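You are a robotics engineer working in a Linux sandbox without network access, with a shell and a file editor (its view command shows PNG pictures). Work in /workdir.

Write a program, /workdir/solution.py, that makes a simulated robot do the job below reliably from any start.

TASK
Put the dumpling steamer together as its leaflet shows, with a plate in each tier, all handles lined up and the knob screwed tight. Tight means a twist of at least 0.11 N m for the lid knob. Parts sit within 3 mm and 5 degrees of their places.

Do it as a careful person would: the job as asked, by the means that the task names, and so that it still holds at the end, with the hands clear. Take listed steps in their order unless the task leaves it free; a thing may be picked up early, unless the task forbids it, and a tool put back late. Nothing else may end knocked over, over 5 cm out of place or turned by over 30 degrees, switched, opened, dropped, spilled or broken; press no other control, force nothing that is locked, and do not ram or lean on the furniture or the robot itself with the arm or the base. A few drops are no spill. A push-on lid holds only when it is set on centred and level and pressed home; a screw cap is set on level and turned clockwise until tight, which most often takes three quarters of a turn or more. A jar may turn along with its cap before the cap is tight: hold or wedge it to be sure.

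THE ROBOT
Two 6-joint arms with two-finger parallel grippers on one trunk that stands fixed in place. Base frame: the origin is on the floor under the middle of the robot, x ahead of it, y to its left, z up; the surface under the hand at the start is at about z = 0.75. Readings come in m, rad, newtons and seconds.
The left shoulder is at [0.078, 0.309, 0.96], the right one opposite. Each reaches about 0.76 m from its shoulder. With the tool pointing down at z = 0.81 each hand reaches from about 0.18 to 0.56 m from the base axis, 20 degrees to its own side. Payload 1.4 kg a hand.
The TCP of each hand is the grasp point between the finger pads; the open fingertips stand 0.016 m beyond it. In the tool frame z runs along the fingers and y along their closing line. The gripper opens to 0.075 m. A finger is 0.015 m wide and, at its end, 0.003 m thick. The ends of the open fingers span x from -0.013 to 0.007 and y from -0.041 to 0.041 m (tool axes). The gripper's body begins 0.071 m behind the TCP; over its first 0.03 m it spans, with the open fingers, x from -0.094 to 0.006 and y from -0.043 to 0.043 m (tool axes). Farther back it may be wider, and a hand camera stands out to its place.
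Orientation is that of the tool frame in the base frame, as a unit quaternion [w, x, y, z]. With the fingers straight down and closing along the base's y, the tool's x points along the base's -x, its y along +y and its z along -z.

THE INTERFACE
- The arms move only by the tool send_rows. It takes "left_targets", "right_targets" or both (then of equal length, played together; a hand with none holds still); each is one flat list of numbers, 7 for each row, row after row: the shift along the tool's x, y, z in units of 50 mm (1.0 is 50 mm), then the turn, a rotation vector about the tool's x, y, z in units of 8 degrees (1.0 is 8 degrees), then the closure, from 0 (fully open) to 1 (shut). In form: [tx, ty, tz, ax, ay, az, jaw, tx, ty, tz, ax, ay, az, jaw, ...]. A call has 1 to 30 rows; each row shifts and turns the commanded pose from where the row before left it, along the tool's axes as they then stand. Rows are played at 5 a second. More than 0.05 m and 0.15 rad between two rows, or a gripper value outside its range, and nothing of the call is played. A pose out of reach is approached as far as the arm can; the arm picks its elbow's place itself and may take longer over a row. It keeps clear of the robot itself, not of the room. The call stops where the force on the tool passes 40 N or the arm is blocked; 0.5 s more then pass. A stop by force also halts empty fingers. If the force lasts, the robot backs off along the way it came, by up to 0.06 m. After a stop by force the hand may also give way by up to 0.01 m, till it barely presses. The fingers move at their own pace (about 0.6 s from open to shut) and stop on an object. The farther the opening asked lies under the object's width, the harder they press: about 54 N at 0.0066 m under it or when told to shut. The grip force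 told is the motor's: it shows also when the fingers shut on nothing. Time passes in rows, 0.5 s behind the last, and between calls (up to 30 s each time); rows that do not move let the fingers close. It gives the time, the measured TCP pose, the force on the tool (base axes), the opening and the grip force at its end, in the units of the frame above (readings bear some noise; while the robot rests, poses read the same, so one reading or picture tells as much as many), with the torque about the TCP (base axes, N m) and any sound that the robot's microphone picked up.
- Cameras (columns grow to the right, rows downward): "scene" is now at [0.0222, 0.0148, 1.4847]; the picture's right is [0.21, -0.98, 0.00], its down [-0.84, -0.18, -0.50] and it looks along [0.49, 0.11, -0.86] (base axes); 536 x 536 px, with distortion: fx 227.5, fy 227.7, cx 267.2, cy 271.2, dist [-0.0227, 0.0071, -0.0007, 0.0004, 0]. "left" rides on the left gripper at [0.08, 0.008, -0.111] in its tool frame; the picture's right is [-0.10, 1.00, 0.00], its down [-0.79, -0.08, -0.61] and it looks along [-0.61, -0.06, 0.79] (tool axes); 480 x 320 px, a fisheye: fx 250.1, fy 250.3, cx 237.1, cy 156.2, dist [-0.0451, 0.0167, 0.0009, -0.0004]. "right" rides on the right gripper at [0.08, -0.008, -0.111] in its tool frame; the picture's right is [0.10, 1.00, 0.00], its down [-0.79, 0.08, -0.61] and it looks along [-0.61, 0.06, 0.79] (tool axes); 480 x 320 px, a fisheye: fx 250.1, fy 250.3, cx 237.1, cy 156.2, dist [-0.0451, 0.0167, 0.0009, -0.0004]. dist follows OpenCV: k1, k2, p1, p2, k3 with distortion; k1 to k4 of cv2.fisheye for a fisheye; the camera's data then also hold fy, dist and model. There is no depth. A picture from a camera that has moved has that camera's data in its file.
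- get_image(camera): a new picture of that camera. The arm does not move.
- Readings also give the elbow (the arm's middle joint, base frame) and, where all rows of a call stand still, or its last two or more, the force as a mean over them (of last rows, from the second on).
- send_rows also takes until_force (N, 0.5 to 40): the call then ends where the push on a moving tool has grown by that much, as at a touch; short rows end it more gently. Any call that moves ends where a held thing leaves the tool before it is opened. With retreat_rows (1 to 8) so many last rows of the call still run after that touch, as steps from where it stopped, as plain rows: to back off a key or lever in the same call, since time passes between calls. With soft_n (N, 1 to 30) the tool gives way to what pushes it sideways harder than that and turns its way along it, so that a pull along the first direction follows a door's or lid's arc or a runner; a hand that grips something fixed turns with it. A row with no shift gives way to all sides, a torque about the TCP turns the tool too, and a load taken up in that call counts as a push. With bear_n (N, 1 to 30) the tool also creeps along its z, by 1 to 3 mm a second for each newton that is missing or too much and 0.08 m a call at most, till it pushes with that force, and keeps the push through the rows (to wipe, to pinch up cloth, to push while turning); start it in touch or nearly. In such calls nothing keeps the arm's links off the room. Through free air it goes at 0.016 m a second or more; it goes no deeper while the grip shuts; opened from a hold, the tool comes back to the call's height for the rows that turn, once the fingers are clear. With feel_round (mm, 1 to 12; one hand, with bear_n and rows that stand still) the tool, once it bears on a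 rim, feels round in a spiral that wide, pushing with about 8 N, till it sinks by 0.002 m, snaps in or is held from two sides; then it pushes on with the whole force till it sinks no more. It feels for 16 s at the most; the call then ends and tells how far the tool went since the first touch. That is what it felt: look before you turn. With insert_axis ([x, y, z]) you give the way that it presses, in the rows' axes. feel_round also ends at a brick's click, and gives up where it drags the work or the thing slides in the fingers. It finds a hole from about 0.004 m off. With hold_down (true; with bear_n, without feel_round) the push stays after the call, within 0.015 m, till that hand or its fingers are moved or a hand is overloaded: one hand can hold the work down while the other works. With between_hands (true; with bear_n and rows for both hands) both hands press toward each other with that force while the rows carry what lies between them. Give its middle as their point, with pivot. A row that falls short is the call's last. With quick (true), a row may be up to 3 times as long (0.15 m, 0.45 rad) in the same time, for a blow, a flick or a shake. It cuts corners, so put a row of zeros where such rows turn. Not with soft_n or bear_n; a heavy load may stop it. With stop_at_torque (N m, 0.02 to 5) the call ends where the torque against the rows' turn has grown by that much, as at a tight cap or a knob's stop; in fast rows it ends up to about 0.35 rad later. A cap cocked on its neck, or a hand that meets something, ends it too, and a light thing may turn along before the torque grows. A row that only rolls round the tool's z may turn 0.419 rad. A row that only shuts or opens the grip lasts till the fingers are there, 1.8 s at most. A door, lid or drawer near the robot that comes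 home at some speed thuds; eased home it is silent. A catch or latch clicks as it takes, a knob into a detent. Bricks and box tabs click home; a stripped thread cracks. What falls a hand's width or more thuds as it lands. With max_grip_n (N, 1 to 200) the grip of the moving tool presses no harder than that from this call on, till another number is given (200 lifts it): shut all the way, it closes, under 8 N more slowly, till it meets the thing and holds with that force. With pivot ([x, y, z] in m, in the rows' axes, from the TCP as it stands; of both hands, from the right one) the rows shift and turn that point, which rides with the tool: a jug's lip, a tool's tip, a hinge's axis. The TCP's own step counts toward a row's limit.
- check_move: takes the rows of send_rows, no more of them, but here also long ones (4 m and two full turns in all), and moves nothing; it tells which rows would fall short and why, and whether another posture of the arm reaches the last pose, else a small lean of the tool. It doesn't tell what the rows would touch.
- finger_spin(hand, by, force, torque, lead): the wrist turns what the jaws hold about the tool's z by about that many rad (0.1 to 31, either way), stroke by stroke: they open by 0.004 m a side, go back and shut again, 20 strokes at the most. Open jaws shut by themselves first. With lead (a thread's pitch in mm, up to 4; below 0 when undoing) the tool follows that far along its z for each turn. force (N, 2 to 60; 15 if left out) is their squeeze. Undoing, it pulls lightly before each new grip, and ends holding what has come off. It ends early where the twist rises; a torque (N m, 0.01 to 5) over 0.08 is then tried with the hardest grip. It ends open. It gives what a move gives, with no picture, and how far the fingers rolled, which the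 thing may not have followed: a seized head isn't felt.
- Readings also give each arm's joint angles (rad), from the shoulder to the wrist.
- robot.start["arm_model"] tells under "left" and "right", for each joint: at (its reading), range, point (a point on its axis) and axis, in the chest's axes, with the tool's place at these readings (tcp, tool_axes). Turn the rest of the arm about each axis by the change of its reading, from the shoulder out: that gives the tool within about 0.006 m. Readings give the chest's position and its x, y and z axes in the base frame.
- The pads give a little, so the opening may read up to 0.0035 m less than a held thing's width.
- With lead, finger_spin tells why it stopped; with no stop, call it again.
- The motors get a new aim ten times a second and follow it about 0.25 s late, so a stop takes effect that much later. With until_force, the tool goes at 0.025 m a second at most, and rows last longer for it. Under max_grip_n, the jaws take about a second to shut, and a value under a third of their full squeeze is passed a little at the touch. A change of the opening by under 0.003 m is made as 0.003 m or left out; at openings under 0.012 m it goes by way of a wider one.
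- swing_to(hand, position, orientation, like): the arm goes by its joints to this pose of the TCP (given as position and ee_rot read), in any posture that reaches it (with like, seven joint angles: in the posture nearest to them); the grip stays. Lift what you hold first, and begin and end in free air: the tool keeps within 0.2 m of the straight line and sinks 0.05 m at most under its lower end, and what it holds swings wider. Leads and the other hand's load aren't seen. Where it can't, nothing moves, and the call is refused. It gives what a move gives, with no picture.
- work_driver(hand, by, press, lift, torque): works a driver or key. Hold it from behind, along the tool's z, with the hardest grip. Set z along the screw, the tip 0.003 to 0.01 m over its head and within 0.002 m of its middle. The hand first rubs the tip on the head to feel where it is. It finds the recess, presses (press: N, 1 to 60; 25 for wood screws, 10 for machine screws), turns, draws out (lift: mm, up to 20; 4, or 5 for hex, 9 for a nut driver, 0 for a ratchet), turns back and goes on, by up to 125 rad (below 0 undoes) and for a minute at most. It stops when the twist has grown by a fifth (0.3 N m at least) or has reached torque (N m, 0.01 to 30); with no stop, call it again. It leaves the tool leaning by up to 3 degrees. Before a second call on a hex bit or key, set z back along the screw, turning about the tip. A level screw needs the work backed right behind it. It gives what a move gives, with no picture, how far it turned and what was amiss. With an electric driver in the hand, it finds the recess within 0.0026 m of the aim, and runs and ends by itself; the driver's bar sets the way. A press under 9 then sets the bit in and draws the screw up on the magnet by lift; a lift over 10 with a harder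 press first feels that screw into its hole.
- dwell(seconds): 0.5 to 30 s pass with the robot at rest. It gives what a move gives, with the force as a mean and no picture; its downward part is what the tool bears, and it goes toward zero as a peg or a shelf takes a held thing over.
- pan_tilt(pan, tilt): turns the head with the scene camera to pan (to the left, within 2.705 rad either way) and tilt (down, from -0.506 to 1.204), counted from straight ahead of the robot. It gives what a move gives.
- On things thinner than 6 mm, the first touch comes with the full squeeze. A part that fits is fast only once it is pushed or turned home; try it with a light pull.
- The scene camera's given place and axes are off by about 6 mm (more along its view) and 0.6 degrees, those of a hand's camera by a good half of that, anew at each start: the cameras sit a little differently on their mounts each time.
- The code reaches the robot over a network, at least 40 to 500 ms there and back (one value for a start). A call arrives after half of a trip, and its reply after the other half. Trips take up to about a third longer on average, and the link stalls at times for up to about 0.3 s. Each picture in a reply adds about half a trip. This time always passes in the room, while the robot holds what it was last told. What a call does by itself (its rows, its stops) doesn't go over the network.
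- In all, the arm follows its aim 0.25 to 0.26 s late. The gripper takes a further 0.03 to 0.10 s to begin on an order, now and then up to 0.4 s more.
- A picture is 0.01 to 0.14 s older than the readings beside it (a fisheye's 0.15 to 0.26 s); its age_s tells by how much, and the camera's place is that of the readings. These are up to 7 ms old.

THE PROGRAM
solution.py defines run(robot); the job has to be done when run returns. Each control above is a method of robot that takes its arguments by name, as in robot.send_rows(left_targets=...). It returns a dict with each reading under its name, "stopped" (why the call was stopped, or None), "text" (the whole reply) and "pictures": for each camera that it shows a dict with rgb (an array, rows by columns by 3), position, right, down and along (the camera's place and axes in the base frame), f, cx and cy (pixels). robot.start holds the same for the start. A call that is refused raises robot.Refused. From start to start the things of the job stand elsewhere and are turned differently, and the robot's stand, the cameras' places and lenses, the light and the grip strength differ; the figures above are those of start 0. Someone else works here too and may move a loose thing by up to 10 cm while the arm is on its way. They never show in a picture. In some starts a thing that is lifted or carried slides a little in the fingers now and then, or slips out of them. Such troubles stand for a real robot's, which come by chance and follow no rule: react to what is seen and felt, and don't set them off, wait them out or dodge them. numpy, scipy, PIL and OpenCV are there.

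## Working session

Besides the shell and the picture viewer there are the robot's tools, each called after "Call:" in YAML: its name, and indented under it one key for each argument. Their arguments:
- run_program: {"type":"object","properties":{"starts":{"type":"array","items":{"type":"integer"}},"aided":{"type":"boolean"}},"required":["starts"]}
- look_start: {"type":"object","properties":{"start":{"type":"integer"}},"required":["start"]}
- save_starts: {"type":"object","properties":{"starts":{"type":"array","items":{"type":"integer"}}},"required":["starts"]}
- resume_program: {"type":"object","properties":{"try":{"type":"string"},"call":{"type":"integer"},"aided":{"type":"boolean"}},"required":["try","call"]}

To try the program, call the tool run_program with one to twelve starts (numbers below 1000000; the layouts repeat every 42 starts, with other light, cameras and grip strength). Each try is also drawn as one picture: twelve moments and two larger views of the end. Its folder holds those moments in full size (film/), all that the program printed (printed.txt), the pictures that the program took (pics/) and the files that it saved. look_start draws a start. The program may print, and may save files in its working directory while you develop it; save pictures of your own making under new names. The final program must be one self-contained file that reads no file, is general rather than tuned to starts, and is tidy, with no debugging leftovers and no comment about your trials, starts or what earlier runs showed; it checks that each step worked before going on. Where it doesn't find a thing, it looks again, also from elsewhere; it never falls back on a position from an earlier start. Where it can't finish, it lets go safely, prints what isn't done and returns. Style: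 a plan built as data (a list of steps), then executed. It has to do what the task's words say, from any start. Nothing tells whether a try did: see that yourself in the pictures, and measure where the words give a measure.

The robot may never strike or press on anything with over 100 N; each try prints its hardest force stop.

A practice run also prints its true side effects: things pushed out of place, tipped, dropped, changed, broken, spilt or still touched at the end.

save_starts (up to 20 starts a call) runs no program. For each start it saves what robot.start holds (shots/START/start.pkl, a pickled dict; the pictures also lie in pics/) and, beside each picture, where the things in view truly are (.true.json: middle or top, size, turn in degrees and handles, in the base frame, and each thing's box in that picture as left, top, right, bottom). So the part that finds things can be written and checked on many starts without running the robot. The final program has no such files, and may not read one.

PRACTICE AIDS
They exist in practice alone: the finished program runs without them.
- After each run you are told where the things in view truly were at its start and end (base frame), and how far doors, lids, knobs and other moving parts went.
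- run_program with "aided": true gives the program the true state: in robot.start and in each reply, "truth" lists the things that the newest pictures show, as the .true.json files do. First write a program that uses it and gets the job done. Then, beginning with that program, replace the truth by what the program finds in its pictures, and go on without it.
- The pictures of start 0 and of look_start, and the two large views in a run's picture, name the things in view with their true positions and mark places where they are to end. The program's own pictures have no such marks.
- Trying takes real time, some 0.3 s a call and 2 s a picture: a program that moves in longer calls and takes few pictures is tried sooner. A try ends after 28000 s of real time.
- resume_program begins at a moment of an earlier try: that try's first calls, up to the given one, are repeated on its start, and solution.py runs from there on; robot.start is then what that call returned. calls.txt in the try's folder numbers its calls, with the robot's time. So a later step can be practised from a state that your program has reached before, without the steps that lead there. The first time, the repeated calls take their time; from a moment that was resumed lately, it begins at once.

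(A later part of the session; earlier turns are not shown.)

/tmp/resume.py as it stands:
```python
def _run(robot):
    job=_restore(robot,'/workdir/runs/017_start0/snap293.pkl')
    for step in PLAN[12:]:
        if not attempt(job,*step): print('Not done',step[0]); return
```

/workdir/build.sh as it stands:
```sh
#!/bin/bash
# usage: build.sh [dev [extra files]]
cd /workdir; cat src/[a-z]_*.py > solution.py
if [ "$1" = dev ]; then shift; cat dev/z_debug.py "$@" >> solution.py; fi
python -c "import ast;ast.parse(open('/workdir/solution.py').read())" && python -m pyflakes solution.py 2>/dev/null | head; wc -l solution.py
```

```bash
cd /workdir && cat src/j_stack.py src/k_handles.py src/l_knob.py src/m_run.py
```

```text
    # ------------------------------------------------------------ stacking

    def fit_in(self, hand, goal):
        """Dips the load's low edge into the rim, draws it against the wall, and lets the rest of it follow."""
        kind = hand.load.kind
        seat, dip, back = SEAT[kind], DIP[kind], 6 * MM

        def at(lean, back, up):
            low = goal[:3, :3] @ low_side(kind, hand.grip)
            return shifted(goal @ leaning(kind, hand.grip, lean), up * UP - back * low) @ hand.grip

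        self.travel(hand, at(1, back, seat + .035))
        self.look(hand, self.stack, reach=9 * DEG)
        for _ in range(4):
            hand.reach(at(1, back, seat + .008), 1.2 * MM)
            self.look(hand, self.stack)
            distance, angle = gap(hand.T, at(1, back, seat + .008))
            if distance < 2 * MM and angle < 2 * DEG:
                break
        inside, gently = max(seat - dip - 6 * MM, 0), dict(step=2.5 * MM, turn=1 * DEG, until_force=30)
        hand.move([at(1, back, seat - dip)], **gently)
        hand.reach(at(1, back, seat - dip), 2 * MM, 1)
        hand.move([at(1, -5 * MM, seat - dip), at(0, -4 * MM, inside)], onward=True, **gently)
        if inside and hand.load.p[2] > goal[2, 3] + inside + 6 * MM:
            return False
        hand.move([at(0, -1 * MM, inside * .7 - 2 * MM), at(0, 0, -5 * MM)], onward=True, **gently)
        sunk = hand.load.p[2] < goal[2, 3] + 4 * MM
        hand.move([at(0, 0, -2 * MM)], onward=True, **gently)
        return sunk

    def misfit(self, part, stack):
        """How a part sits on a stack: sideways shift, height, tilt and turn from its place."""
        T = inverse(self.place_for(part.kind, stack)) @ part.T
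        return np.linalg.norm(T[:2, 3]), T[2, 3], tilt_of(T), wrap(yaw_of(T), np.pi) if part.shape.handle_z else 0.

    def is_seated(self, part, stack):
        shift, height, tilt, _ = self.misfit(part, stack)
        return shift < 4.5 * MM and -6 * MM < height < 3.5 * MM and tilt < 3 * DEG

    def add(self, kind):
        hand, goal = self.fetch(kind)
        part = hand.load
        for _ in range(3):
            if self.fit_in(hand, goal):
                break
            hand.move([shifted(hand.true(hand.aim), UP * (SEAT[kind] + .025))], step=.008, onward=True)
        else:
            raise Trouble(f'the {kind} does not go into its place')
        self.release(hand)
        view = self.look(hand, self.stack + [part])
        refine([view], [(self.stack, FIXED), ([part], spread_of(3, 3, 3, 4))], (3, 2, 1.5, 1, 1))
        if not self.is_seated(part, self.stack):
            raise Trouble(f'the {kind} does not sit in its place')
        part.T = level([*part.p[:2], self.place_for(kind)[2, 3]], yaw_of(part.T))
        self.loose.remove(part)
        self.stack.append(part)

    # ------------------------------------------------------------ lining up the handles

    def read_stack(self, hand, reach=5 * DEG):
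        """Looks at the stack from its side and finds how each of its parts is shifted and turned."""
        view = self.look(hand, self.stack, reach=reach)
        for part in self.handled:
            part.T = best_turn(view, part, [other for other in self.handled if other is not part])
        groups = [([part], spread_of(1.5, .3, .2, 5) if k else spread_of(0, 0, 0, 3)) for k, part in enumerate(self.handled)]
        refine([view], groups, (2, 1.5, 1, 1, 1))
        hand.trust(view)
        for part in self.handled:
            part.T = level(part.p, yaw_of(part.T))
        return view

    def inspect(self):
        hand, top = self.hands['right'], self.handled[-1]
        self.park(self.hands['left'])
        hand.set_jaws(OPEN)
        out = right_side(self.stack[0])
        self.travel(hand, tool(top.p + heading(out) * .17 + UP * .06, out + np.pi, 45 * DEG))
        self.read_stack(hand, 9 * DEG)

    def twist_of(self, part, other):
        return wrap(yaw_of(part.T) - yaw_of(other.T), np.pi)

    def hold(self, part):
        """Takes a part's handle in the right hand. With the top tier's handle it also takes the lid's."""
        hand = self.hands['right']
        self.travel(hand, handle_grip(part, .05))
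        self.read_stack(hand)
        hand.reach(handle_grip(part, .028), 2 * MM)
        hand.move([handle_grip(part, .012), handle_grip(part)], **SLOW, until_force=20)
        for _ in range(3):
            self.read_stack(hand, 0)
            if gap(hand.T, handle_grip(part))[0] < 1.5 * MM:
                break
            hand.reach(handle_grip(part), 1 * MM)
        hand.set_jaws(0, 20)
        if abs(hand.width - 35 * MM) > 4 * MM:
            raise Trouble(f'the right hand has missed the handle of the {part.kind}')
        return hand

    def unhold(self):
        hand = self.hands['right']
        hand.set_jaws(OPEN)
        hand.move([hand.T @ frame(UP * -.05)], step=.01)

    def line_up(self):
        for _ in range(6):
            self.inspect()
            pot, *_, below, top = self.stack[:1] + self.handled
            pairs = [(top, below, 5 * DEG)] * (top.kind == 'lid') + [(part, pot, 2 * DEG) for part in self.handled[1:]]
            wrong = [(part, other) for part, other, limit in pairs if abs(self.twist_of(part, other)) > limit]
            if not wrong:
                return
            part, other = wrong[0]
            twist = self.twist_of(part, other)
            hand = self.hold(part)
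            goal = turned(hand.T, UP * -twist, part.p)
            hand.move([goal], step=2 * MM, turn=1.5 * DEG, until_force=30)
            hand.reach(goal, 1 * MM, 1)
            for riding in self.handled[self.handled.index(part):]:
                riding.T = turned(riding.T, UP * -twist, riding.p)
            self.unhold()
        raise Trouble('the handles do not line up')

    # ------------------------------------------------------------ the knob

    def mount_knob(self):
        """Sets the knob on the lid's stud, so that it sinks to the start of the thread."""
        hand, goal = self.fetch('knob', ('left',))
        knob, lid, seat = hand.load, self.stack[-1], SEAT['knob']

        def at(up, aside=(0, 0, 0)):
            return level(lid.p + UP * (RISE['lid', 'knob'] + up) + aside, yaw_of(goal)) @ hand.grip

        self.travel(hand, at(seat + .03))
        self.look(hand, self.stack, reach=9 * DEG)
        for aside in [np.zeros(3), *ring(1.5 * MM, 0, 4)]:
            for _ in range(5):
                hand.reach(at(seat + 4 * MM, aside), .6 * MM)
                self.look(hand, [lid])
                if apart(hand.T, at(0, aside)) < .7 * MM and gap(hand.T, at(seat + 4 * MM, aside))[0] < 2.5 * MM:
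                    break
            hand.move([at(-3 * MM, aside)], step=1.5 * MM, until_force=25)
            self.look(hand, [lid])
            if knob.p[2] - lid.p[2] < RISE['lid', 'knob'] + seat / 2:
                break
            hand.move([at(seat + 4 * MM, aside)], **SLOW, onward=True)
        else:
            raise Trouble('the knob does not go onto the stud')
        hand.move([at(0)], **SLOW, onward=True)
        self.release(hand)
        knob.T = self.place_for('knob')
        self.loose.remove(knob)
        self.stack.append(knob)

    def plan_stroke(self):
        """Grips on the knob, one after another, along the longest clockwise turn that the left arm has room for."""
        knob, balls, options = self.stack[-1], self.hands['right'].balls, []
        for tilt in np.array([10, 15, 20, 25, 30]) * DEG:
            grips = np.array([middle_grip('knob', yaw, tilt) for yaw in np.arange(90, -151, -10) * DEG])
            frames = shifted(grips, knob.p)
            cost = strain('left', frames) + np.where(clearance('left', frames, OPEN, [], balls=balls) < .025, np.inf, 0)
            for count in range(5, 14):
                for k in range(len(grips) - count + 1):
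                    reach = np.ptp(joints('left', frames[k:k + count])[:, :5], axis=0).sum()
                    options.append((cost[k:k + count].max() + reach / 2 - count / 3, grips[k:k + count]))
        cost, grips = min(options, key=lambda option: option[0])
        if not np.isfinite(cost):
            raise Trouble('the left arm has no room to turn the knob')
        return grips

    # ------------------------------------------------------------ the steps before and after

    def prepare(self):
        """Sets up the cameras: those on the hands by the fingers, that in the head by what the hands see from near."""
        self.robot.pan_tilt(**HEAD)
        for hand in self.hands.values():
            hand.set_jaws(OPEN)
            self.park(hand)
            hand.calibrate()
        self.loose = []
        self.survey()
        parts = [part for part in self.loose if part.kind != 'knob']
        pots = [part for part in parts if part.kind == 'pot']
        if not pots:
            raise Trouble('the pot is not found')
        seen = {}
        for side, part in (('right', min(parts, key=lambda part: part.p[1])), ('left', max(parts, key=lambda part: part.p[1])),
                           ('left', pots[0])):
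            hand, near = self.hands[side], Part(part.kind, level([*part.p[:2], TABLE], yaw_of(part.T)) if part in pots else part.T)
            self.travel(hand, lookout(side, apply(part.T, UP * (part.shape.height + .07))))
            view = hand.view()
            flat = part.kind == 'pot'
            if locate(view, [near], spread_of(20, 0 if flat else 3, 0 if flat else 3, 8), (), 11 * DEG, () if flat else LEANS) > SURE[part.kind]:
                hand.trust(view)
                seen[part] = near.T
        if pots[0] not in seen:
            raise Trouble('the pot is not found from near')
        given = self.scene.T @ inverse(self.head_bias)
        self.scene.sigma = spread_of(8, 8, 1.5, 1.5)
        groups = [([part], spread_of(3, 0 if part in pots else 3, 0 if part in pots else 3, 3) if part in seen else spread_of(40, 3, 2.5, 8))
                  for part in parts]
        refine([self.scene], groups, (2, 2, 1.5, 1.5, 1, 1, 1), (), [given] + [seen.get(part, level([*part.p[:2], TABLE + BOARD / 2], yaw_of(part.T))) for part in parts])
        self.head_bias = inverse(given) @ self.scene.T
        self.stack, self.loose = pots, [part for part in parts if part not in pots]

    def put_away(self, hand):
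        """Sets a hand's load down on the nearest free spot that it can reach."""
        part = hand.load
        hand.move([shifted(hand.T, UP * .03)], step=.008)
        goals = np.array([T for _, spot in self.free_places(part) for T in all_round(spot, 12)])
        frames = place_frames(part.kind, goals, hand.grip, False)
        for k in np.argsort(strain(hand.side, frames).max(-1)):
            if has_room(hand.side, part.kind, goals[k], frames[k], self.others(part), 3 * MM):
                return self.set_down(hand, goals[k])
        raise Trouble(f'there is no room to set the {part.kind} down')

    def recover(self):
        """Frees the hands after something went wrong; a part that is still held is set down."""
        for hand in self.hands.values():
            if hand.load:
                self.put_away(hand)
            elif span(hand.T, PARK[hand.side]) > .08:
                hand.set_jaws(hand.opening or min(hand.width + .02, OPEN))
                hand.move([hand.T @ frame(UP * -.04)], step=.01)


def lookout(side, p):
    """An easy tool frame at a point, for a look at what lies below."""
    frames = np.array([tool(p, yaw, tilt) for yaw in np.arange(-90, 91, 10) * DEG for tilt in np.arange(10, 46, 5) * DEG])
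    return frames[np.argmin(strain(side, frames) - joint_room(side, frames) + frames[:, 2, 2])]


PLAN = [('set up the cameras and find the pot', Job.prepare),
        ('first tier on the pot', Job.add, 'tier'),
        ('line up its handles', Job.line_up),
        ('plate in the first tier', Job.add, 'plate'),
        ('second tier', Job.add, 'tier'),
        ('line up its handles', Job.line_up),
        ('plate in the second tier', Job.add, 'plate'),
        ('third tier', Job.add, 'tier'),
        ('line up its handles', Job.line_up),
        ('plate in the third tier', Job.add, 'plate'),
        ('lid', Job.add, 'lid'),
        ('line up its handles', Job.line_up),
        ('knob on the stud', Job.mount_knob),
        ('clear', Job.survey)]


def attempt(job, name, step, *arguments):
    """Carries out one step of the plan, trying again after trouble. Returns whether it is done."""
    for job.failures in range(5):
        try:
            if job.failures:
                job.recover()
            step(job, *arguments)
            return True
        except (Trouble, job.robot.Refused) as trouble:
            print(f'{name}: {trouble}')
    return False


def run(robot):
    job = Job(robot)
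    for done, step in enumerate(PLAN):
        if not attempt(job, *step):
            print('Not done:', '; '.join(name for name, *_ in PLAN[done:]))
            return
```

```bash
cd /workdir && cat src/c_vision.py src/d_scene.py
```

```text
# ---------------------------------------------------------------- pictures

class View:
    """One picture and its camera; T is the camera's frame and is corrected by fitting."""

    def __init__(self, picture):
        u, _, v = np.linalg.svd(np.array([picture[k] for k in ('right', 'down', 'along')], float).T)
        self.T = frame(picture['position'], u @ v)
        self.f = np.array([picture['f'], picture['fy']])
        self.c = np.array([picture['cx'], picture['cy']])
        self.k = picture['dist']
        self.fisheye = picture['model'] == 'fisheye'
        self.rgb = picture['rgb']
        self.grey = cv2.GaussianBlur(self.rgb.astype(np.float32).mean(2), (0, 0), .6)
        self.bright = cv2.GaussianBlur(self.grey, (0, 0), 2) + .25 * np.median(self.grey)
        self.slope = np.dstack([cv2.Scharr(self.grey, -1, 1, 0), cv2.Scharr(self.grey, -1, 0, 1)]) / 32
        self.noise = np.percentile(np.abs(self.slope), 40) * 1.6
        self.open = np.zeros(self.grey.shape, np.uint8)
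        self.open[3:-3, 3:-3] = 1
        if self.fisheye:
            rows, columns = np.indices(self.grey.shape)
            self.open[np.hypot(columns - self.c[0], rows - self.c[1]) > 252] = 0
        self.pivot = np.zeros(3)
        self.sigma = np.array([6 * MM] * 3 + [.6 * DEG] * 3)

    def lens(self, X):
        """Pixels of points given in the camera's frame."""
        k = self.k
        if self.fisheye:
            r = np.hypot(X[..., 0], X[..., 1]) + 1e-12
            t = np.arctan2(r, X[..., 2])
            t2 = t * t
            return X[..., :2] * (t * (1 + t2 * (k[0] + t2 * (k[1] + t2 * (k[2] + t2 * k[3])))) / r)[..., None] * self.f + self.c
        depth = np.maximum(X[..., 2], .01)
        x, y = X[..., 0] / depth, X[..., 1] / depth
        r2 = x * x + y * y
        g = 1 + r2 * (k[0] + r2 * (k[1] + r2 * k[4]))
        return np.stack([x * g + 2 * k[2] * x * y + k[3] * (r2 + 2 * x * x),
                         y * g + k[2] * (r2 + 2 * y * y) + 2 * k[3] * x * y], -1) * self.f + self.c

    def project(self, points):
        return self.lens((points - self.T[:3, 3]) @ self.T[:3, :3])

    def shows(self, pixels):
        return sample(self.open, pixels, cv2.INTER_NEAREST) > 0

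    def blank(self, points, margin):
        """Leaves out the part of the picture that a convex body covers."""
        border = Outline(points, self.T[:3, 3])
        pixels = self.project(np.vstack([border.loop, border.samples(60)[0]]))
        hull = cv2.convexHull(np.clip(pixels, -2000, 2000).round().astype(np.int32))
        cv2.fillConvexPoly(self.open, hull, 0)
        cv2.polylines(self.open, [hull], True, 0, 2 * margin)

    def blank_all(self, T, bodies, margin):
        for points in bodies:
            self.blank(apply(T, points), margin)
        self.__dict__.pop('edge_maps', None)

    @cached_property
    def edge_maps(self):
        """Softened edge strength for 16 directions of the normal; first of steel edges, then of black ones."""
        maps = []
        for black in (False, True):
            for k in range(16 if black else 8):
                c, s, _ = heading(k * np.pi / 8)
                across = self.slope @ np.float32([c, s])
                edge = self.strength(across if black else np.abs(across), self.slope @ np.float32([-s, c]), self.bright, black)
                edge = cv2.dilate(np.float32(edge * self.open), np.ones((3, 3)))
                maps.append((cv2.GaussianBlur(edge, (0, 0), 1.5) - .7 * cv2.blur(edge, (25, 25))) * self.open)
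        return np.array(maps[:8] + maps)

    def strength(self, across, along, bright, black):
        contrast = (across - .7 * np.abs(along) - self.noise) / (bright + 1)
        return np.clip(np.where(black, (contrast - .02) / .07, contrast / .03), 0, 1)


def sample(image, pixels, how=cv2.INTER_LINEAR):
    """The image's values at pixels of any array shape."""
    flat = np.asarray(pixels, np.float32).reshape(-1, 2)
    n = len(flat)
    grid = np.zeros((n // 1024 + 1, 1024, 2), np.float32)
    grid.reshape(-1, 2)[:n] = flat
    values = cv2.remap(image, grid, None, how).reshape(-1, *image.shape[2:])[:n]
    return values.reshape(pixels.shape[:-1] + image.shape[2:])


class Outline:
    """The silhouette of a convex body, seen from a point."""

    def __init__(self, points, eye):
        self.eye, self.middle = eye, points.mean(0)
        w = unit(self.middle - eye)
        u = unit(np.cross(w, [.6, .64, .48]))
        self.axes = np.array([u, np.cross(w, u), w])
        flat = self.flatten(points)
        order = cv2.convexHull((flat * 1e3).astype(np.float32), returnPoints=False)[:, 0]
        self.loop, self.flat = points[np.r_[order, order[0]]], flat[np.r_[order, order[0]]]

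    def flatten(self, points):
        X = (points - self.eye) @ self.axes.T
        return X[:, :2] / np.maximum(X[:, 2:], 1e-3)

    def covers(self, points, margin):
        sides = unit(np.diff(self.flat, axis=0))
        normals = np.stack([sides[:, 1], -sides[:, 0]], -1)
        return (self.flatten(points) @ normals.T - (self.flat[:-1] * normals).sum(1)).max(1) < margin

    def hides(self, points, margin):
        return self.covers(points, margin) & ((points - self.middle) @ self.axes[2] > 0)

    def samples(self, n):
        """Evenly spaced points and the steps between them, such that the outside lies on the left."""
        way = np.r_[0, np.cumsum(np.linalg.norm(np.diff(self.flat, axis=0), axis=1))]
        at = (np.arange(n)[:, None] + [0, -.2, .2]) % n * way[-1] / n
        X = np.stack([np.interp(at, way, self.loop[:, i]) for i in range(3)], -1)
        return X[:, 0], (X[:, 2] - X[:, 1]) * 2.5


class Sight:
    """One part as seen from one point, in the part's own frame."""

    def __init__(self, part, eye):
        self.part, self.into = part, inverse(part.T)
        self.eye = apply(self.into, eye)
        self.blacks = [Outline(b, self.eye) for b in part.shape.blacks]
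        self.steels = [Outline(b, self.eye) for b in part.shape.steels]

    def hides(self, points, margin, but=None):
        eye, rays = self.eye, points - self.eye
        end = 1 - 3 * MM / np.linalg.norm(rays, axis=1)
        hidden = np.zeros(len(points), bool)
        a, b = (rays[:, :2] ** 2).sum(1) + 1e-12, rays[:, :2] @ eye[:2]
        for r, low, high in np.array(self.part.shape.walls) * MM:
            square = b * b - a * (eye[:2] @ eye[:2] - r * r)
            for sign in (-1, 1):
                t = (sign * np.sqrt(np.abs(square)) - b) / a
                z = eye[2] + t * rays[:, 2]
                hidden |= (square > 0) & (t > 0) & (t < end) & (z > low) & (z < high)
        for inner, outer, z in np.array(self.part.shape.discs) * MM:
            t = (z - eye[2]) / (rays[:, 2] + 1e-12)
            r = np.linalg.norm(eye[:2] + t[:, None] * rays[:, :2], axis=1)
            hidden |= (t > 0) & (t < end) & (r > inner) & (r < outer)
        for body in self.blacks:
            if body is not but:
                hidden |= body.hides(points, margin) if but is None else body.covers(points, margin)
        for body in self.steels:
            hidden |= body.hides(points, 0) if but is None else body.covers(points, margin)
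        return hidden

    def edges(self, margin):
        """Rows of point (3), step to the next point (3), weight, black or not and group; in the room's frame."""
        shape, out = self.part.shape, []

        def add(points, steps, weight, body=None):
            rows = np.c_[points, steps, np.tile([weight, body is not None, len(out)], (len(points), 1))]
            out.append(rows[~self.hides(points, margin, body)])

        for r, z, bead, weight in shape.rings:
            points = ring(r, z) * MM
            steps, rays = np.cross(UP, points) * 2 * np.pi / len(points), points - self.eye
            aside = unit(np.cross(steps, rays)) * np.maximum(bead * MM, .6 * margin * np.linalg.norm(rays, axis=1))[:, None]
            for side in ((1, -1) if bead else (0,)):
                add(points + side * aside, steps, weight)
        for body in self.blacks:
            add(*body.samples(32), 1.5, body)
        for chain in shape.lines:
            for start, step in zip(chain, np.diff(chain, axis=0)):
                n = int(np.linalg.norm(step) / (3 * MM)) + 1
                add(start + (np.arange(n)[:, None] + .5) * step / n, np.tile(step / n, (n, 1)), 1.5, chain)
        for r, low, high in np.array(shape.walls[:1]) * MM:
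            away = np.linalg.norm(self.eye[:2])
            if away > 1.1 * r and high - low > 20 * MM:
                heights = np.arange(low + 3 * MM, high - 2 * MM, 5 * MM)
                for sign in (-1, 1):
                    side = heading(np.arctan2(self.eye[1], self.eye[0]) + sign * np.arccos(shape.radius / away))
                    add(side * shape.radius + heights[:, None] * UP, np.tile(UP * 5 * MM, (len(heights), 1)), .7)
        rows = np.vstack(out)
        rows[:, :3], rows[:, 3:6] = apply(self.part.T, rows[:, :3]), rows[:, 3:6] @ self.part.T[:3, :3].T
        return rows


class Edges:
    """The edges of one part that a view should show."""

    def __init__(self, view, sight, others, masked=True):
        margin = 1.5 / view.f[0]
        rows = sight.edges(margin)
        for other in others:
            if other is not sight and len(rows):
                rows = rows[~other.hides(apply(other.into, rows[:, :3]), margin)]
        pixels = view.project(rows[:, :3])
        if masked:
            keep = view.shows(pixels)
            rows, pixels = rows[keep], pixels[keep]
        steps = (view.project(rows[:, :3] + rows[:, 3:6] * .1) - pixels) * 10
        self.view, self.points, self.pixels, self.along = view, rows[:, :3], pixels, unit(steps)
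        self.normal = np.stack([self.along[:, 1], -self.along[:, 0]], -1)
        self.length = np.linalg.norm(steps, axis=1)
        self.weight = rows[:, 6] * np.minimum(self.length / 4, 1)
        self.black, self.group = rows[:, 7] > 0, rows[:, 8]

    def match(self, spread):
        """For each point: how far the picture's edge lies along its normal, and how sure that is (0 to 1)."""
        view = self.view
        offsets = np.arange(-2.5 * spread - .5, 2.5 * spread + .6, .5)
        line = self.pixels[:, None] + self.normal[:, None] * offsets[:, None]
        reach = self.along[:, None] * np.minimum(self.length * .35, 2.5)[:, None, None]
        slope = sum(sample(view.slope, line + s * reach) for s in (-1, 0, 1)) / 3
        across = (slope * self.normal[:, None]).sum(-1)
        across = np.where(self.black[:, None], across, np.abs(across))
        strength = view.strength(across, (slope * self.along[:, None]).sum(-1), sample(view.bright, line), self.black[:, None])
        before, here, after = across[:, :-2], across[:, 1:-1], across[:, 2:]
        peak = (here > before) & (here >= after) & view.shows(line[:, 1:-1])
        where = offsets[1:-1] + peak * .25 * (before - after) / np.minimum(before - 2 * here + after, -1e-6)
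        belief = peak * strength[:, 1:-1] * np.exp(-.5 * (where / spread) ** 2)
        pull = belief ** 2
        return (pull * where).sum(1) / (pull.sum(1) + 1e-9), belief.max(1, initial=0)

    def sensitivity(self):
        """Pixels along the normal for each metre that a point moves."""
        moved = self.view.project(self.points[:, None] + np.eye(3) * 1e-5)
        return ((moved - self.pixels[:, None]) * self.normal[:, None]).sum(-1) * 1e5


def edges_of(view, parts, around=(), masked=True):
    sights = [Sight(part, view.T[:3, 3]) for part in [*parts, *around]]
    return [Edges(view, sight, sights, masked) for sight in sights[:len(parts)]]


def refine(views, groups, spreads, around=(), priors=None):
    """Corrects cameras and parts together, so that the models' edges meet those in the pictures.

    groups: (parts, sigma) for each set of parts that moves as one; sigma tells how far it may lie from
    where it is believed: three shifts and three turns in the room's axes. priors: the believed frames,
    if they are not the present ones. Returns the covariance of all corrections."""
    parts = [part for members, _ in groups for part in members]
    owner = [len(views) + g for g, (members, _) in enumerate(groups) for _ in members]
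    bodies = [[view] for view in views] + [members for members, _ in groups]
    pivots = [view.pivot for view in views] + [np.zeros(3)] * len(groups)
    priors = priors or [members[0].T for members in bodies]
    firmness = 1 / np.concatenate([view.sigma for view in views] + [sigma for _, sigma in groups]) ** 2
    for spread in spreads:
        centres = [apply(members[0].T, pivot) for members, pivot in zip(bodies, pivots)]
        strayed = np.concatenate([np.r_[centre - apply(prior, pivot), rotvec(members[0].T[:3, :3] @ prior[:3, :3].T)]
                                  for members, centre, prior, pivot in zip(bodies, centres, priors, pivots)])
        H, g = np.diag(firmness), -firmness * strayed
        for v, view in enumerate(views):
            for edges, b in zip(edges_of(view, parts, around), owner):
                offset, belief = edges.match(spread)
                G = edges.sensitivity()
                J = np.zeros((len(G), len(g)))
                for body, sign in ((v, -1), (b, 1)):
                    J[:, 6 * body:6 * body + 6] = sign * np.c_[G, np.cross(edges.points - centres[body], G)]
                weight = edges.weight * belief / (spread * spread + 1)
                H += J.T @ (J * weight[:, None])
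                g += J.T @ (offset * weight)
        for members, centre, step in zip(bodies, centres, np.linalg.solve(H, g).reshape(-1, 6)):
            for member in members:
                member.T = shifted(turned(member.T, step[3:], centre), step[:3])
    return np.linalg.inv(H)


def support(view, parts, around=(), spread=.8):
    """For each part: the weight of its edges that the picture confirms and that it should show; steel, black."""
    out = []
    for edges in edges_of(view, parts, around):
        found = edges.match(spread)[1] * edges.weight
        out.append([[found[which].sum(), edges.weight[which].sum()] for which in (~edges.black, edges.black)])
    return np.array(out)


def search(view, parts, around, reach, count):
    """The best few frames of the camera for these parts, among all that are turned by up to `reach`."""
    found = edges_of(view, parts, around, masked=False)
    points, normal, black, weight = (np.concatenate([getattr(e, name) for e in found])
                                     for name in ('points', 'normal', 'black', 'weight'))
    layer = np.round(np.arctan2(normal[:, 1], normal[:, 0]) * 8 / np.pi).astype(int) % 16 + 16 * black
    eye, gaze = view.T[:3, 3], unit(points.mean(0) - view.T[:3, 3])
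    side = unit(np.cross(gaze, view.T[:3, 1]))
    steps = np.arange(-reach, reach + 1e-9, 3 / view.f[0])
    turns = rot((steps[:, None, None] * side + steps[:, None] * np.cross(gaze, side)).reshape(-1, 3)) @ view.T[:3, :3]
    nearer = np.array([-8, 0, 8]) * MM
    scores = []
    for shift in nearer:
        pixels = view.lens((points - eye - gaze * shift) @ turns).round().astype(int)
        columns, rows = np.clip(pixels, 0, np.array(view.grey.shape[::-1]) - 1).transpose(2, 0, 1)
        scores.append(view.edge_maps[layer, rows, columns] @ weight)
    best, depth = np.max(scores, 0), np.argmax(scores, 0)
    grid = np.float32(best.reshape(len(steps), -1))
    peaks = np.flatnonzero(grid >= cv2.dilate(grid, np.ones((3, 3))))
    return [frame(eye + gaze * nearer[depth[i]], turns[i]) for i in peaks[np.argsort(-best[peaks])][:count]]


def quality(found):
    """From the sums of `support`: the share of a part's edges that were seen; black edges must not be missing."""
    (steel, steel_due), (black, black_due) = found
    return (steel + black - .5 * (black_due - black)) / (steel_due + black_due + 8)


def locate(view, parts, sigma, around=(), reach=9 * DEG, leans=()):
    """Finds parts that stand as one in a view and corrects them and the camera. Returns the fit's quality.

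    It starts from what is believed, from the best turns of the camera within reach, and from these leans of the parts."""
    bodies = [view, *parts]
    before = [body.T for body in bodies]

    def fit(frames, spreads=(4, 3, 2, 1.5, 1.2, 1)):
        for body, T in zip(bodies, frames):
            body.T = T
        refine([view], [(parts, sigma)], spreads, around, before[:2])
        return quality(support(view, parts, around).sum(0)), [body.T for body in bodies]

    starts = [view.T] + (search(view, parts, around, reach, 4) if reach else [])
    fits = sorted((fit([start] + before[1:]) for start in starts), key=lambda found: -found[0])
    for (_, (camera, *frames)), lean in itertools.product(fits[:2], leans):
        middle = apply(frames[0], UP * part_middle(parts[0].kind))
        fits.append(fit([camera] + [turned(T, lean, middle) for T in frames]))
    return fit(max(fits, key=lambda found: found[0])[1], (1.5, 1, 1))[0]


# ---------------------------------------------------------------- finding the parts from the head

TABLE = .75
BOARD = 8 * MM
CELL = 2.5 * MM
GRID = np.stack(np.meshgrid(np.arange(.05, .86, CELL), np.arange(-.56, .86, CELL), indexing='ij'), -1)
FIXED = np.full(6, 1e-6)


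def spread_of(shift, lift, tilt, yaw):
    """How far a part may lie from where it is believed: mm sideways, mm up or down, degrees, degrees."""
    return np.array([shift * MM, shift * MM, lift * MM, tilt * DEG, tilt * DEG, yaw * DEG]) + 1e-6


def from_above(view, image, z):
    """The image as a map of the level plane at height z."""
    return sample(image, view.project(np.dstack([GRID, np.full(GRID.shape[:2], z)])))


def darkness(view):
    """How much darker small spots are than their surroundings, from 0 to 1."""
    ground = cv2.morphologyEx(view.grey, cv2.MORPH_CLOSE, cv2.getStructuringElement(cv2.MORPH_ELLIPSE, (21, 21)))
    return np.clip(((ground - view.grey) / (ground + 5) - .2) / .3, 0, 1) * view.open


def colourless(view):
    """A map of where the view shows nothing coloured: the kit, its boards and the table are all grey."""
    colour = np.log(from_above(view, cv2.GaussianBlur(np.float32(view.rgb), (0, 0), 2), TABLE) + 10)
    colour -= colour.mean(2, keepdims=True)
    return np.linalg.norm(colour - np.median(colour, (0, 1)), axis=2) < .16


def proposals(view, kind, z, count):
    """Frames at which a part of this kind may stand with its underside at height z, the likeliest first."""
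    shape = SHAPES[kind]

    def at(image, offset):
        return np.roll(image, -np.round(offset[:2] / CELL).astype(int), (0, 1))

    dark = from_above(view, darkness(view), z + (shape.handle_z or .7 * shape.height))
    yaw = np.zeros(dark.shape)
    if kind == 'knob':
        shade = np.log(from_above(view, view.grey, z + .7 * shape.height) + 5)
        inside = np.max([at(shade, d) for d in np.vstack([ring(.009, 0, 8), ring(.004, 0, 4)])], 0)
        score = np.percentile([at(shade, d) for d in ring(.026, 0, 16)], 25, 0) - inside
        score = score * (cv2.blur(dark, (5, 5)) > .3)
    else:
        radius, height = np.array(shape.rings[0][:2]) * MM
        slope = np.dstack(np.gradient(np.log(from_above(view, view.grey, z + height) + 20)))
        score = 0
        for d in ring(1, 0, 36):
            edge = np.clip((np.abs(slope @ d[:2]) - .7 * np.abs(slope @ [-d[1], d[0]])) / .04, 0, 1)
            edge = cv2.GaussianBlur(edge, (0, 0), 1.3) - .6 * cv2.blur(edge, (15, 15))
            score = score + at(edge, d * radius) / 24
        dark = cv2.GaussianBlur(dark, (0, 0), 1.7)
        if shape.handle_z:
            yaws = np.arange(0, 2 * np.pi, 4 * DEG)
            pairs = np.array([.65 * at(dark, heading(a) * .086) + .35 * at(dark, heading(a) * -.086) for a in yaws])
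            dark, yaw = pairs.max(0) - .7 * pairs.mean(0), yaws[pairs.argmax(0)]
        score = score + .7 * dark
    score = np.float32(score * colourless(view))
    peaks = np.argwhere((score >= cv2.dilate(score, np.ones((15, 15)))) & (score > .1)
                        & (GRID[..., 0] > .13) & (GRID[..., 0] < .78))
    peaks = peaks[np.argsort(-score[tuple(peaks.T)])][:count]
    return [level([*GRID[i, j], z], yaw[i, j]) for i, j in peaks]


def settle(view, parts, sigma, around=()):
    """Fits parts that stand as one to a view whose camera stays as it is. Returns the fit's quality."""
    loose, view.sigma = view.sigma, FIXED
    refine([view], [(parts, sigma)], (3, 2, 1.5, 1, 1), around)
    view.sigma = loose
    return quality(support(view, parts, around).sum(0))


def candidates(view, kind, around=(), heights=(TABLE + BOARD / 2,)):
    """(quality, part) for the places where this kind of part may lie, level or leaning; the best first."""
    found = []
    for T in (T for z in heights for T in proposals(view, kind, z, 9)):
        fits = []
        for lean in [np.zeros(3), *ring(6 * DEG, 0, 4)][:1 if kind == 'pot' else 5]:
            part = Part(kind, turned(T, lean, T[:3, 3] + UP * part_middle(kind)))
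            fits.append((settle(view, [part], spread_of(8, 3, 2.5, 8), around) - .03 * lean.any(), part))
            if fits[0][0] < .2:
                break
        found.append(max(fits, key=lambda fit: fit[0]))
    return sorted(found, key=lambda fit: -fit[0])


def best_turn(view, part, around):
    """The part's frame, turned about its axis till its handles meet those in the picture."""
    def score(angle):
        found, due = support(view, [Part(part.kind, part.T @ level((0, 0, 0), angle))], around, 1.5)[0, 1]
        return found / (due + 10) - abs(angle) / 4

    return part.T @ level((0, 0, 0), max(np.arange(-30, 31, 1.5) * DEG, key=score))


def part_middle(kind):
    return SHAPES[kind].height * .75


def best_set(options, wanted, gap=.11):
    """One candidate for each wanted kind, none overlapping another, with the highest quality in all."""
    least = .38
    choices = []
    for kind in sorted(set(wanted)):
        good = [fit for fit in options[kind] if fit[0] > least][:wanted.count(kind) + 3]
        choices.append([c for n in range(wanted.count(kind) + 1) for c in itertools.combinations(good, n)])
    sets = [()]
    for choice in choices:
        sets = [have + more for have in sets for more in choice
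                if all(a is b or apart(a[1].T, b[1].T) > gap for a in have + more for b in more)]
    return [part for _, part in max(sets, key=lambda fits: sum(q - least for q, _ in fits))]


def knob_places(view, around):
    """Black spots of the knob's size that belong to none of the parts around, the likeliest first."""
    taken = [apply(part.T, body.mean(0)) for part in around for body in part.shape.blacks]
    taken = view.project(np.array(taken).reshape(-1, 3))
    return [Part('knob', T) for T in proposals(view, 'knob', TABLE + BOARD / 2, 30) if T[0, 3] < .72 and -.46 < T[1, 3] < .72
            and np.linalg.norm(taken - view.project(T[:3, 3] + UP * .017), axis=1).min(initial=99) > 6]
```

```bash
cd /workdir && cat dev/z_debug.py dev/resume.sh; ls dev runs; cat dev/vt.py
```

```text
# ======== development hooks
import sys, pickle, os, time, traceback
np.set_printoptions(precision=1, suppress=True, linewidth=200, floatmode='fixed')
_KIND={'steamer pot':'pot','steamer tier':'tier','steamer lid':'lid','perforated plate':'plate','lid knob':'knob'}
class _D: truth=[]; t=0; n=0; calls=0; pic=0; job=None; f=None; last={}
def note(*a):
    if _D.f is None: _D.f=open('trace.txt','w')
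    print(f'{_D.t:6.1f} c{_D.calls}',*a,file=_D.f,flush=True)
def _who(n=2,m=3):
    f=sys._getframe(n); out=[]
    while f and len(out)<m:
        if not f.f_code.co_name.startswith(('_','<')): out.append(f.f_code.co_name)
        f=f.f_back
    return '<'.join(out)
def _true(part):
    c=apply(part.T,UP*part.shape.height/2)
    ts=[t for t in _D.truth if _KIND.get(t['name'])==part.kind]
    return min(ts,key=lambda t:np.linalg.norm(t['centre']-c)) if ts else None
def _err(part):
    t=_true(part)
    if not t: return ''
    c=apply(part.T,UP*part.shape.height/2)
    return f"{part.kind} err {(c-t['centre'])/MM} yaw {wrap(yaw_of(part.T)-t['yaw']*DEG,np.pi)/DEG if part.shape.handle_z else 0:.1f} tilt {tilt_of(part.T)/DEG:.1f}/{t['tilt']}"
def _rel(a,b):
    ta,tb=_true(a),_true(b)
    if not ta or not tb: return ''
    return f"TRUE {a.kind}-{b.kind} {(np.array(ta['centre'])-tb['centre'])/MM-UP*(a.shape.height-b.shape.height)/2/MM} yaw {wrap((ta['yaw']-tb['yaw'])*DEG,np.pi)/DEG:.0f} tilt {ta['tilt']} EST {(apply(a.T,UP*a.shape.height/2)-UP*a.shape.height/2-b.p)/MM} yaw {wrap(yaw_of(a.T)-yaw_of(b.T),np.pi)/DEG:.1f} tilt {tilt_of(a.T)/DEG:.1f}"
def _draw(view,parts,around=(),sc=2,im=None):
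    if im is None:
        im=cv2.resize((255*(view.rgb[...,::-1]/255.)**.8).astype(np.uint8),None,fx=sc,fy=sc,interpolation=cv2.INTER_CUBIC)
    m=cv2.resize(view.open,None,fx=sc,fy=sc,interpolation=cv2.INTER_NEAREST); im[cv2.Canny(m*255,50,100)>0]=(255,128,0)
    for e in edges_of(view,parts,around):
        if not len(e.pixels): continue
        o,b=e.match(.8)
        for q,a,bb in zip(e.pixels,e.along,b):
            q=(q+.5)*sc-.5; cv2.line(im,tuple(((q-a*sc*.6)*16).astype(int)),tuple(((q+a*sc*.6)*16).astype(int)),(0,255,0) if bb>.4 else (0,0,255),1,cv2.LINE_AA,4)
    return im
def _save(view,im,tag):
    os.makedirs('fits',exist_ok=True)
    im=np.ascontiguousarray(im[::-1,::-1]) if view.fisheye else im.copy()
    cv2.putText(im,f'{_D.pic} {tag}',(5,22),0,.7,(0,255,255),2); cv2.imwrite(f'fits/{_D.pic:03d}.jpg',im,[1,85])
_locate=locate
def locate(view,parts,sigma,around=(),reach=9*DEG,leans=()):
    t0=time.process_time(); rel=inverse(view.T)@parts[-1].T
    case=dict(T=view.T,pivot=view.pivot,vsigma=view.sigma,open=np.packbits(view.open),parts=[(p.kind,p.T) for p in parts],sigma=sigma,around=[(p.kind,p.T) for p in around],reach=reach,leans=leans,pic=_D.pic,who=_who(),truth=_D.truth)
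    h=_D.job.hands.get(_D.cam); case.update(read=h.read,mount=h.mount,side=h.side)
    q=_locate(view,parts,sigma,around,reach,leans)
    d,a=gap(rel,inverse(view.T)@parts[-1].T)
    s=support(view,parts,around).sum(0)
    case.update(q=q,T2=view.T,parts2=[p.T for p in parts]); pickle.dump(case,open('cases.pkl','ab'))
    note(f'  pic{_D.pic} {_who()} q {q:.2f} ({s[0,1]:.0f}+{s[1,1]:.0f}) moved {d/MM:.1f} {a/DEG:.1f} {_err(parts[-1]) if "find_load" not in _who() else parts[-1].kind} [{time.process_time()-t0:.1f}s]')
    view._im=_draw(view,parts,around,im=getattr(view,'_im',None)); _save(view,view._im,f'{_who()} {q:.2f}')
    return q
def _wrap(cls,name,after):
    f=getattr(cls,name)
    def _g(self,*a,**k):
        r=f(self,*a,**k); after(self,r,*a,**k); return r
    setattr(cls,name,_g)
def _after_trust(h,r,view):
    b=h.error_at(h.read); s=f'    bias {b[0]/MM} {b[1]/DEG}'
    if h.load and _D.job.stack: s+=' '+_rel(h.load,_D.job.stack[0] if h.load.kind!='knob' else _D.job.stack[-1])
    note(s)
_wrap(Hand,'trust',_after_trust)
def _after_load(h,r,view):
    g=inverse(h.grip); note(f'    in hand {g[:3,3]/MM} z {g[:3,2]*57.3} w {h.width/MM:.1f}')
_wrap(Hand,'find_load',_after_load)
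def _after_move(h,r,way,**k):
    e=(h.read-h.aim)[:3,3]/MM; s=''
    if h.load and _D.job.stack and apart(h.load.T,_D.job.stack[0].T)<.03: s=_rel(h.load,_D.job.stack[0] if h.load.kind!='knob' else _D.job.stack[-1])
    note(f'{h.side} {_who(3,2)} n{len(way)} to {(h.T[:3,3]/MM).round().astype(int)} off {e} {gap(h.read,h.aim)[1]/DEG:.1f} F {np.array(h.reading("contact_force"))} {s}')
_wrap(Hand,'move',_after_move)
_wrap(Hand,'set_jaws',lambda h,r,o,*a,**k:note(f'{h.side} jaws {o/MM:.0f} -> {h.width/MM:.1f} {h.reading("grip_force")}'))
_wrap(Hand,'calibrate',lambda h,r:note(f'{h.side} mount {r} {(h.mount-MOUNT[h.side])[:3,3]/MM}'))
def _after_survey(j,r,*a):
    note('SURVEY stack',len(j.stack),_err(j.stack[0]) if j.stack else '')
    if not j.stack or len(j.stack)==1 or j.failures:
        for p in j.loose: note('   ',(p.p/MM).round().astype(int),_err(p) or p.kind)
    pickle.dump(dict(calls=_D.calls,pic=_D.pic,T=j.scene.T,stack=[(p.kind,p.T) for p in j.stack],loose=[(p.kind,p.T) for p in j.loose],on_table=j.on_table,truth=_D.truth,head_bias=j.head_bias,hands={s:(h.mount,h.errors) for s,h in j.hands.items()}),open('surveys.pkl','ab'))
    _save(j.scene,_draw(j.scene,j.stack+j.loose),'survey')
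_wrap(Job,'survey',_after_survey)
def _after_plan(j,w,*a):
    T=w.part.T@w.grip; G=w.goal@w.grip
    note(f'PLAN {w.part.kind} {w.side} final {w.final} cost {w.cost:.1f} from {(w.part.p/MM).round()} to {(w.goal[:3,3]/MM).round()} tilt {np.arccos(-T[2,2])/DEG:.0f} yaw {np.arctan2(-T[0,1],T[1,1])/DEG:.0f} -> {np.arctan2(-G[0,1],G[1,1])/DEG:.0f}')
_wrap(Job,'plan_transfer',_after_plan)
_wrap(Job,'misfit',lambda j,r,p,s:note(f'    misfit {_who(3,2)} {r[0]/MM:.1f} {r[1]/MM:.1f} {r[2]/DEG:.1f} {r[3]/DEG:.1f} {_rel(p,j.stack[0])}'))
_wrap(Job,'__init__',lambda j,r,*a:setattr(_D,'job',j))
def _stack_truth(j):
    ts=[t for t in _D.truth if t['name'] in _KIND]; pot=[t for t in ts if 'pot' in t['name']] 
    if not pot: return ''
    pot=pot[0]; c=np.array(pot['centre'])
    on=sorted([t for t in ts if np.linalg.norm((t['centre']-c)[:2])<.02 and t is not pot and 'plate' not in t['name']],key=lambda t:t['foot_top_z'][0])
    return ' '.join(f"{_KIND[t['name']][0]}({(t['centre'][0]-c[0])*1e3:.0f},{(t['centre'][1]-c[1])*1e3:.0f};{wrap(t['yaw']-pot['yaw'],180):.0f})" for t in on)+f" pot {pot['centre'][:2]} {pot['yaw']}"
def _after_read(j,view,*a):
    pot=j.stack[0]
    note('    STACK est',' '.join(f"{p.kind[0]}({(p.p-pot.p)[0]/MM:.1f},{(p.p-pot.p)[1]/MM:.1f};{j.twist_of(p,pot)/DEG:.1f})" for p in j.handled[1:]),'TRUE',_stack_truth(j))
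    _save(view,_draw(view,j.handled),'read_stack')
_wrap(Job,'read_stack',_after_read)
_attempt=attempt
def attempt(job,name,*a):
    note('STEP',name); r=_attempt(job,name,*a); note('DONE' if r else 'FAILED',name)
    _snap(job); return r
def _snap(job):
    import copy
    st=dict(calls=_D.calls,job={k:v for k,v in job.__dict__.items() if k not in('robot','hands','scene','stack','loose')},stack=[(p.kind,p.T) for p in job.stack],loose=[(p.kind,p.T) for p in job.loose],
        scene=(_D.scene_pic,job.scene.T),hands={s:{k:v for k,v in h.__dict__.items() if k not in('robot','load')} for s,h in job.hands.items()})
    pickle.dump(st,open(f'snap{_D.calls}.pkl','wb'))
def _restore(robot,path):
    st=pickle.load(open(path,'rb')); job=Job(robot); job.__dict__.update(st['job'])
    job.stack=[Part(*x) for x in st['stack']]; job.loose=[Part(*x) for x in st['loose']]
    _D.scene_pic=st['scene'][0]; job.scene=View(st['scene'][0]); job.scene.T=st['scene'][1]
    for s,h in job.hands.items(): h.__dict__.update(st['hands'][s])
    _D.calls=st['calls']; return job
_init=Trouble.__init__
def _trouble(self,*a): note('TROUBLE',*a,_who()); _init(self,*a)
Trouble.__init__=_trouble
class _Robot:
    def __init__(s,r): s.r=r; s.start=r.start; s.Refused=r.Refused; _D.truth=r.start.get('truth',[])
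    def __getattr__(s,name):
        def _call(**k):
            rep=getattr(s.r,name)(**k); _D.calls+=1; _D.t=rep.get('time_s',_D.t); _D.truth=rep.get('truth',_D.truth)
            extra=[l for l in rep['text'].split('\n') if not l.startswith(('left_','right_','chest','head','time','left joints','right joints','taken'))]
            if extra: note('  TEXT',[e[:200] for e in extra])
            pickle.dump((name,k,{a:b for a,b in rep.items() if a not in('pictures','text')},_who(2,4)),open('calls.pkl','ab'))
            for c,p in rep.get('pictures',{}).items():
                _D.pic+=1; _D.cam=c; _D.scene_pic=p if c=='scene' else getattr(_D,'scene_pic',None); pickle.dump((_D.pic,c,p),open('pics.pkl','ab'))
            return rep
        return _call
_run=run
def run(robot):
    try: _run(_Robot(robot))
    except Exception: note(traceback.format_exc()); print(traceback.format_exc()[-600:])
    print('time',_D.t,'calls',_D.calls,'pics',_D.pic,'cpu',round(time.process_time()))
#!/bin/bash
# usage: resume.sh RUN SNAP first_step_index [extra.py]  -> builds a dev solution that goes on from a snapshot
cd /workdir
cat > /tmp/resume.py <<EOT
def _run(robot):
    job=_restore(robot,'/workdir/runs/$1/snap$2.pkl')
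    for step in PLAN[$3:]:
        if not attempt(job,*step): print('Not done',step[0]); return
EOT
shift; shift; shift
./build.sh dev /tmp/resume.py "$@"
dev:
bias.py
bias2.py
crop.py
e1.py
e2.py
e3.py
e4.py
e4b.py
e5.py
e6.py
e7.py
e8.py
end.py
fm.py
kin.py
kin0.py
lib0.py
lib1.py
mkset.py
mont.py
resume.sh
tune.py
vis0.py
vt.py
x1.py
x2.py
z_debug.py

runs:
003_start0
004_start0
005_start0
006_start0
007_start0
008_start0
009_start0
010_start0
011_start0
012_start1
012_start13
012_start15
012_start20
012_start21
012_start23
012_start27
012_start28
012_start34
012_start36
012_start37
012_start6
013_start0
013_start1
013_start13
013_start6
014_start0
014_start6
015_start6
015_start9
016_start0
016_start1
016_start13
016_start15
016_start20
016_start6
017_start0
017_start13
017_start20
018_start0
019_start0
import sys,pickle,glob,json
for f in sorted(glob.glob('/workdir/src/[a-eg]_*.py')): exec(open(f).read())
np.set_printoptions(precision=2, suppress=True, linewidth=200)
KIND={'steamer pot':'pot','steamer tier':'tier','steamer lid':'lid','perforated plate':'plate','lid knob':'knob'}
def true_parts(things):
    out=[]
    for t in things:
        if t['name'] in KIND:
            k=KIND[t['name']]; p=Part(k,level(np.array(t['centre'])-UP*SHAPES[k].height/2,t['yaw']*DEG)); p.tilt=t['tilt']; out.append(p)
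    return out
def pics(run):
    L=pickle.load(open(sorted(glob.glob(f'/workdir/runs/{run}*'))[0]+'/log.pkl','rb')); out=[]; last={}
    for t,r in L:
        last={**last,**r}
        for c,p in r.get('pictures',{}).items(): out.append((t,c,p,last))
    return out
def draw(view,parts,around=(),sc=3,box=None,spread=.8):
    im=cv2.resize((255*(view.rgb[...,::-1]/255.)**.8).astype(np.uint8),None,fx=sc,fy=sc,interpolation=cv2.INTER_CUBIC)
    m=cv2.resize(view.open,None,fx=sc,fy=sc,interpolation=cv2.INTER_NEAREST); im[cv2.Canny(m*255,50,100)>0]=(255,128,0)
    for e in edges_of(view,parts,around):
        o,b=e.match(spread)
        for q,a,bb in zip(e.pixels,e.along,b):
            q=(q+.5)*sc-.5; cv2.line(im,tuple(((q-a*sc*.6)*16).astype(int)),tuple(((q+a*sc*.6)*16).astype(int)),(0,255,0) if bb>.4 else (0,0,255),1,cv2.LINE_AA,4)
    return np.ascontiguousarray(im[::-1,::-1]) if view.fisheye else im
def mont(ims,cols,name='/tmp/a.png'):
    ims=list(ims)
    while len(ims)%cols: ims.append(ims[0]*0)
    cv2.imwrite(name,np.vstack([np.hstack(ims[i:i+cols]) for i in range(0,len(ims),cols)]))
def quat_R(q): return Rotation.from_quat([q[1],q[2],q[3],q[0]]).as_matrix()
def toolT(r,h): return frame(r[h+'_position'],quat_R(r[h+'_ee_rot']))
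MOUNT={'right':frame([.0804,-.0079,-.1106],rot([-0.53357,-0.48381,1.41545]))}
_F=np.diag([1.,-1,1,1]); MOUNT['left']=_F@MOUNT['right']@np.diag([-1.,1,1,1])
def calib(pic,h,spreads=(10,8,6,4,3,2,1.5,1,1)):
    v=View(pic); v.T=MOUNT[h].copy(); v.sigma=np.array([4*MM]*3+[.4*DEG]*3); f=Part('fingers',np.eye(4))
    refine([v],[([f],np.full(6,1e-6))],spreads); s=support(v,[f])[0,1]
    return v,f,s[0]/s[1]
def hand_view(pic,T,w,mount):
    v=View(pic); v.T=T@mount; v.blank_all(T,(*finger_pieces(w),BODY,RACK),2); v.pivot=apply(inverse(mount),WRIST); v.sigma=np.array([5*MM]*3+[3*DEG]*3); v.mount=mount; return v
def load_set(kind):
    out=[]
    for p,T,w,m,Tv,k,Tp,ar,q in pickle.load(open('/tmp/set.pkl','rb')):
        if k==kind:
            v=hand_view(p,T,w,m); v.T=Tv; out.append((v,Part(k,Tp),[Part(*x) for x in ar]))
    return out
def load_all(f):
    out=[]
    with open(f,'rb') as h:
        while True:
            try: out.append(pickle.load(h))
            except EOFError: return out
def joint_log(run,side):
    C=load_all(f'/workdir/runs/{run}/calls.pkl'); st=pickle.load(open('/workdir/shots/%s/start.pkl'%(int(run.split('start')[1])%42),'rb'))
    cmd=toolT(st,side); out=[]
    for name,k,rep,who in C:
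        if side+'_targets' in k:
            rows=np.reshape(k[side+'_targets'],(-1,7))
            for r in rows: cmd=cmd@frame(r[:3]*.05,rot(r[3:6]*8*DEG))
            T=toolT(rep,side)
            if rep['stopped']: cmd=T
            out.append((joints(side,cmd),joints(side,T),np.delete(rep[side+'_joint angles'],2),cmd,T,who,rep))
    return out
def scatter(sets,title,xr,yr,w=220,h=150):
    im=np.full((h,w,3),255,np.uint8)
    X=lambda x:int((x/xr+1)*w/2); Y=lambda y:int((1-y/yr)*h/2)
    for g in np.arange(-100,101,5): cv2.line(im,(0,Y(g)),(w,Y(g)),(230,230,230) if g else (120,120,120))
    cv2.line(im,(X(0),0),(X(0),h),(120,120,120))
    for (x,y),c in zip(sets,[(255,0,0),(0,0,255),(0,150,0)]):
        for a,b in zip(x,y): cv2.circle(im,(X(np.clip(a,-xr*.98,xr*.98)),Y(b)),2,c,-1)
    cv2.putText(im,title,(2,11),0,.4,(0,0,0)); cv2.rectangle(im,(0,0),(w-1,h-1),(0,0,0)); return im
def dev_job(run,k=-1):
    import importlib; sys.path.insert(0,'/workdir')
    ns={}; exec(''.join(open(f).read() for f in sorted(glob.glob('/workdir/src/*.py'))),globals())
    S=load_all(f'/workdir/runs/{run}/surveys.pkl')[k]; P={i:p for i,c,p in load_all(f'/workdir/runs/{run}/pics.pkl')}
    class R: start=pickle.load(open('/workdir/shots/0/start.pkl','rb'))
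    j=Job(R); j.stack=[Part(*x) for x in S['stack']]; j.loose=[Part(*x) for x in S['loose']]; j.on_table=S['on_table']; j.scene=View(P[S['pic']]); j.scene.T=S['T']
    return j,S
```

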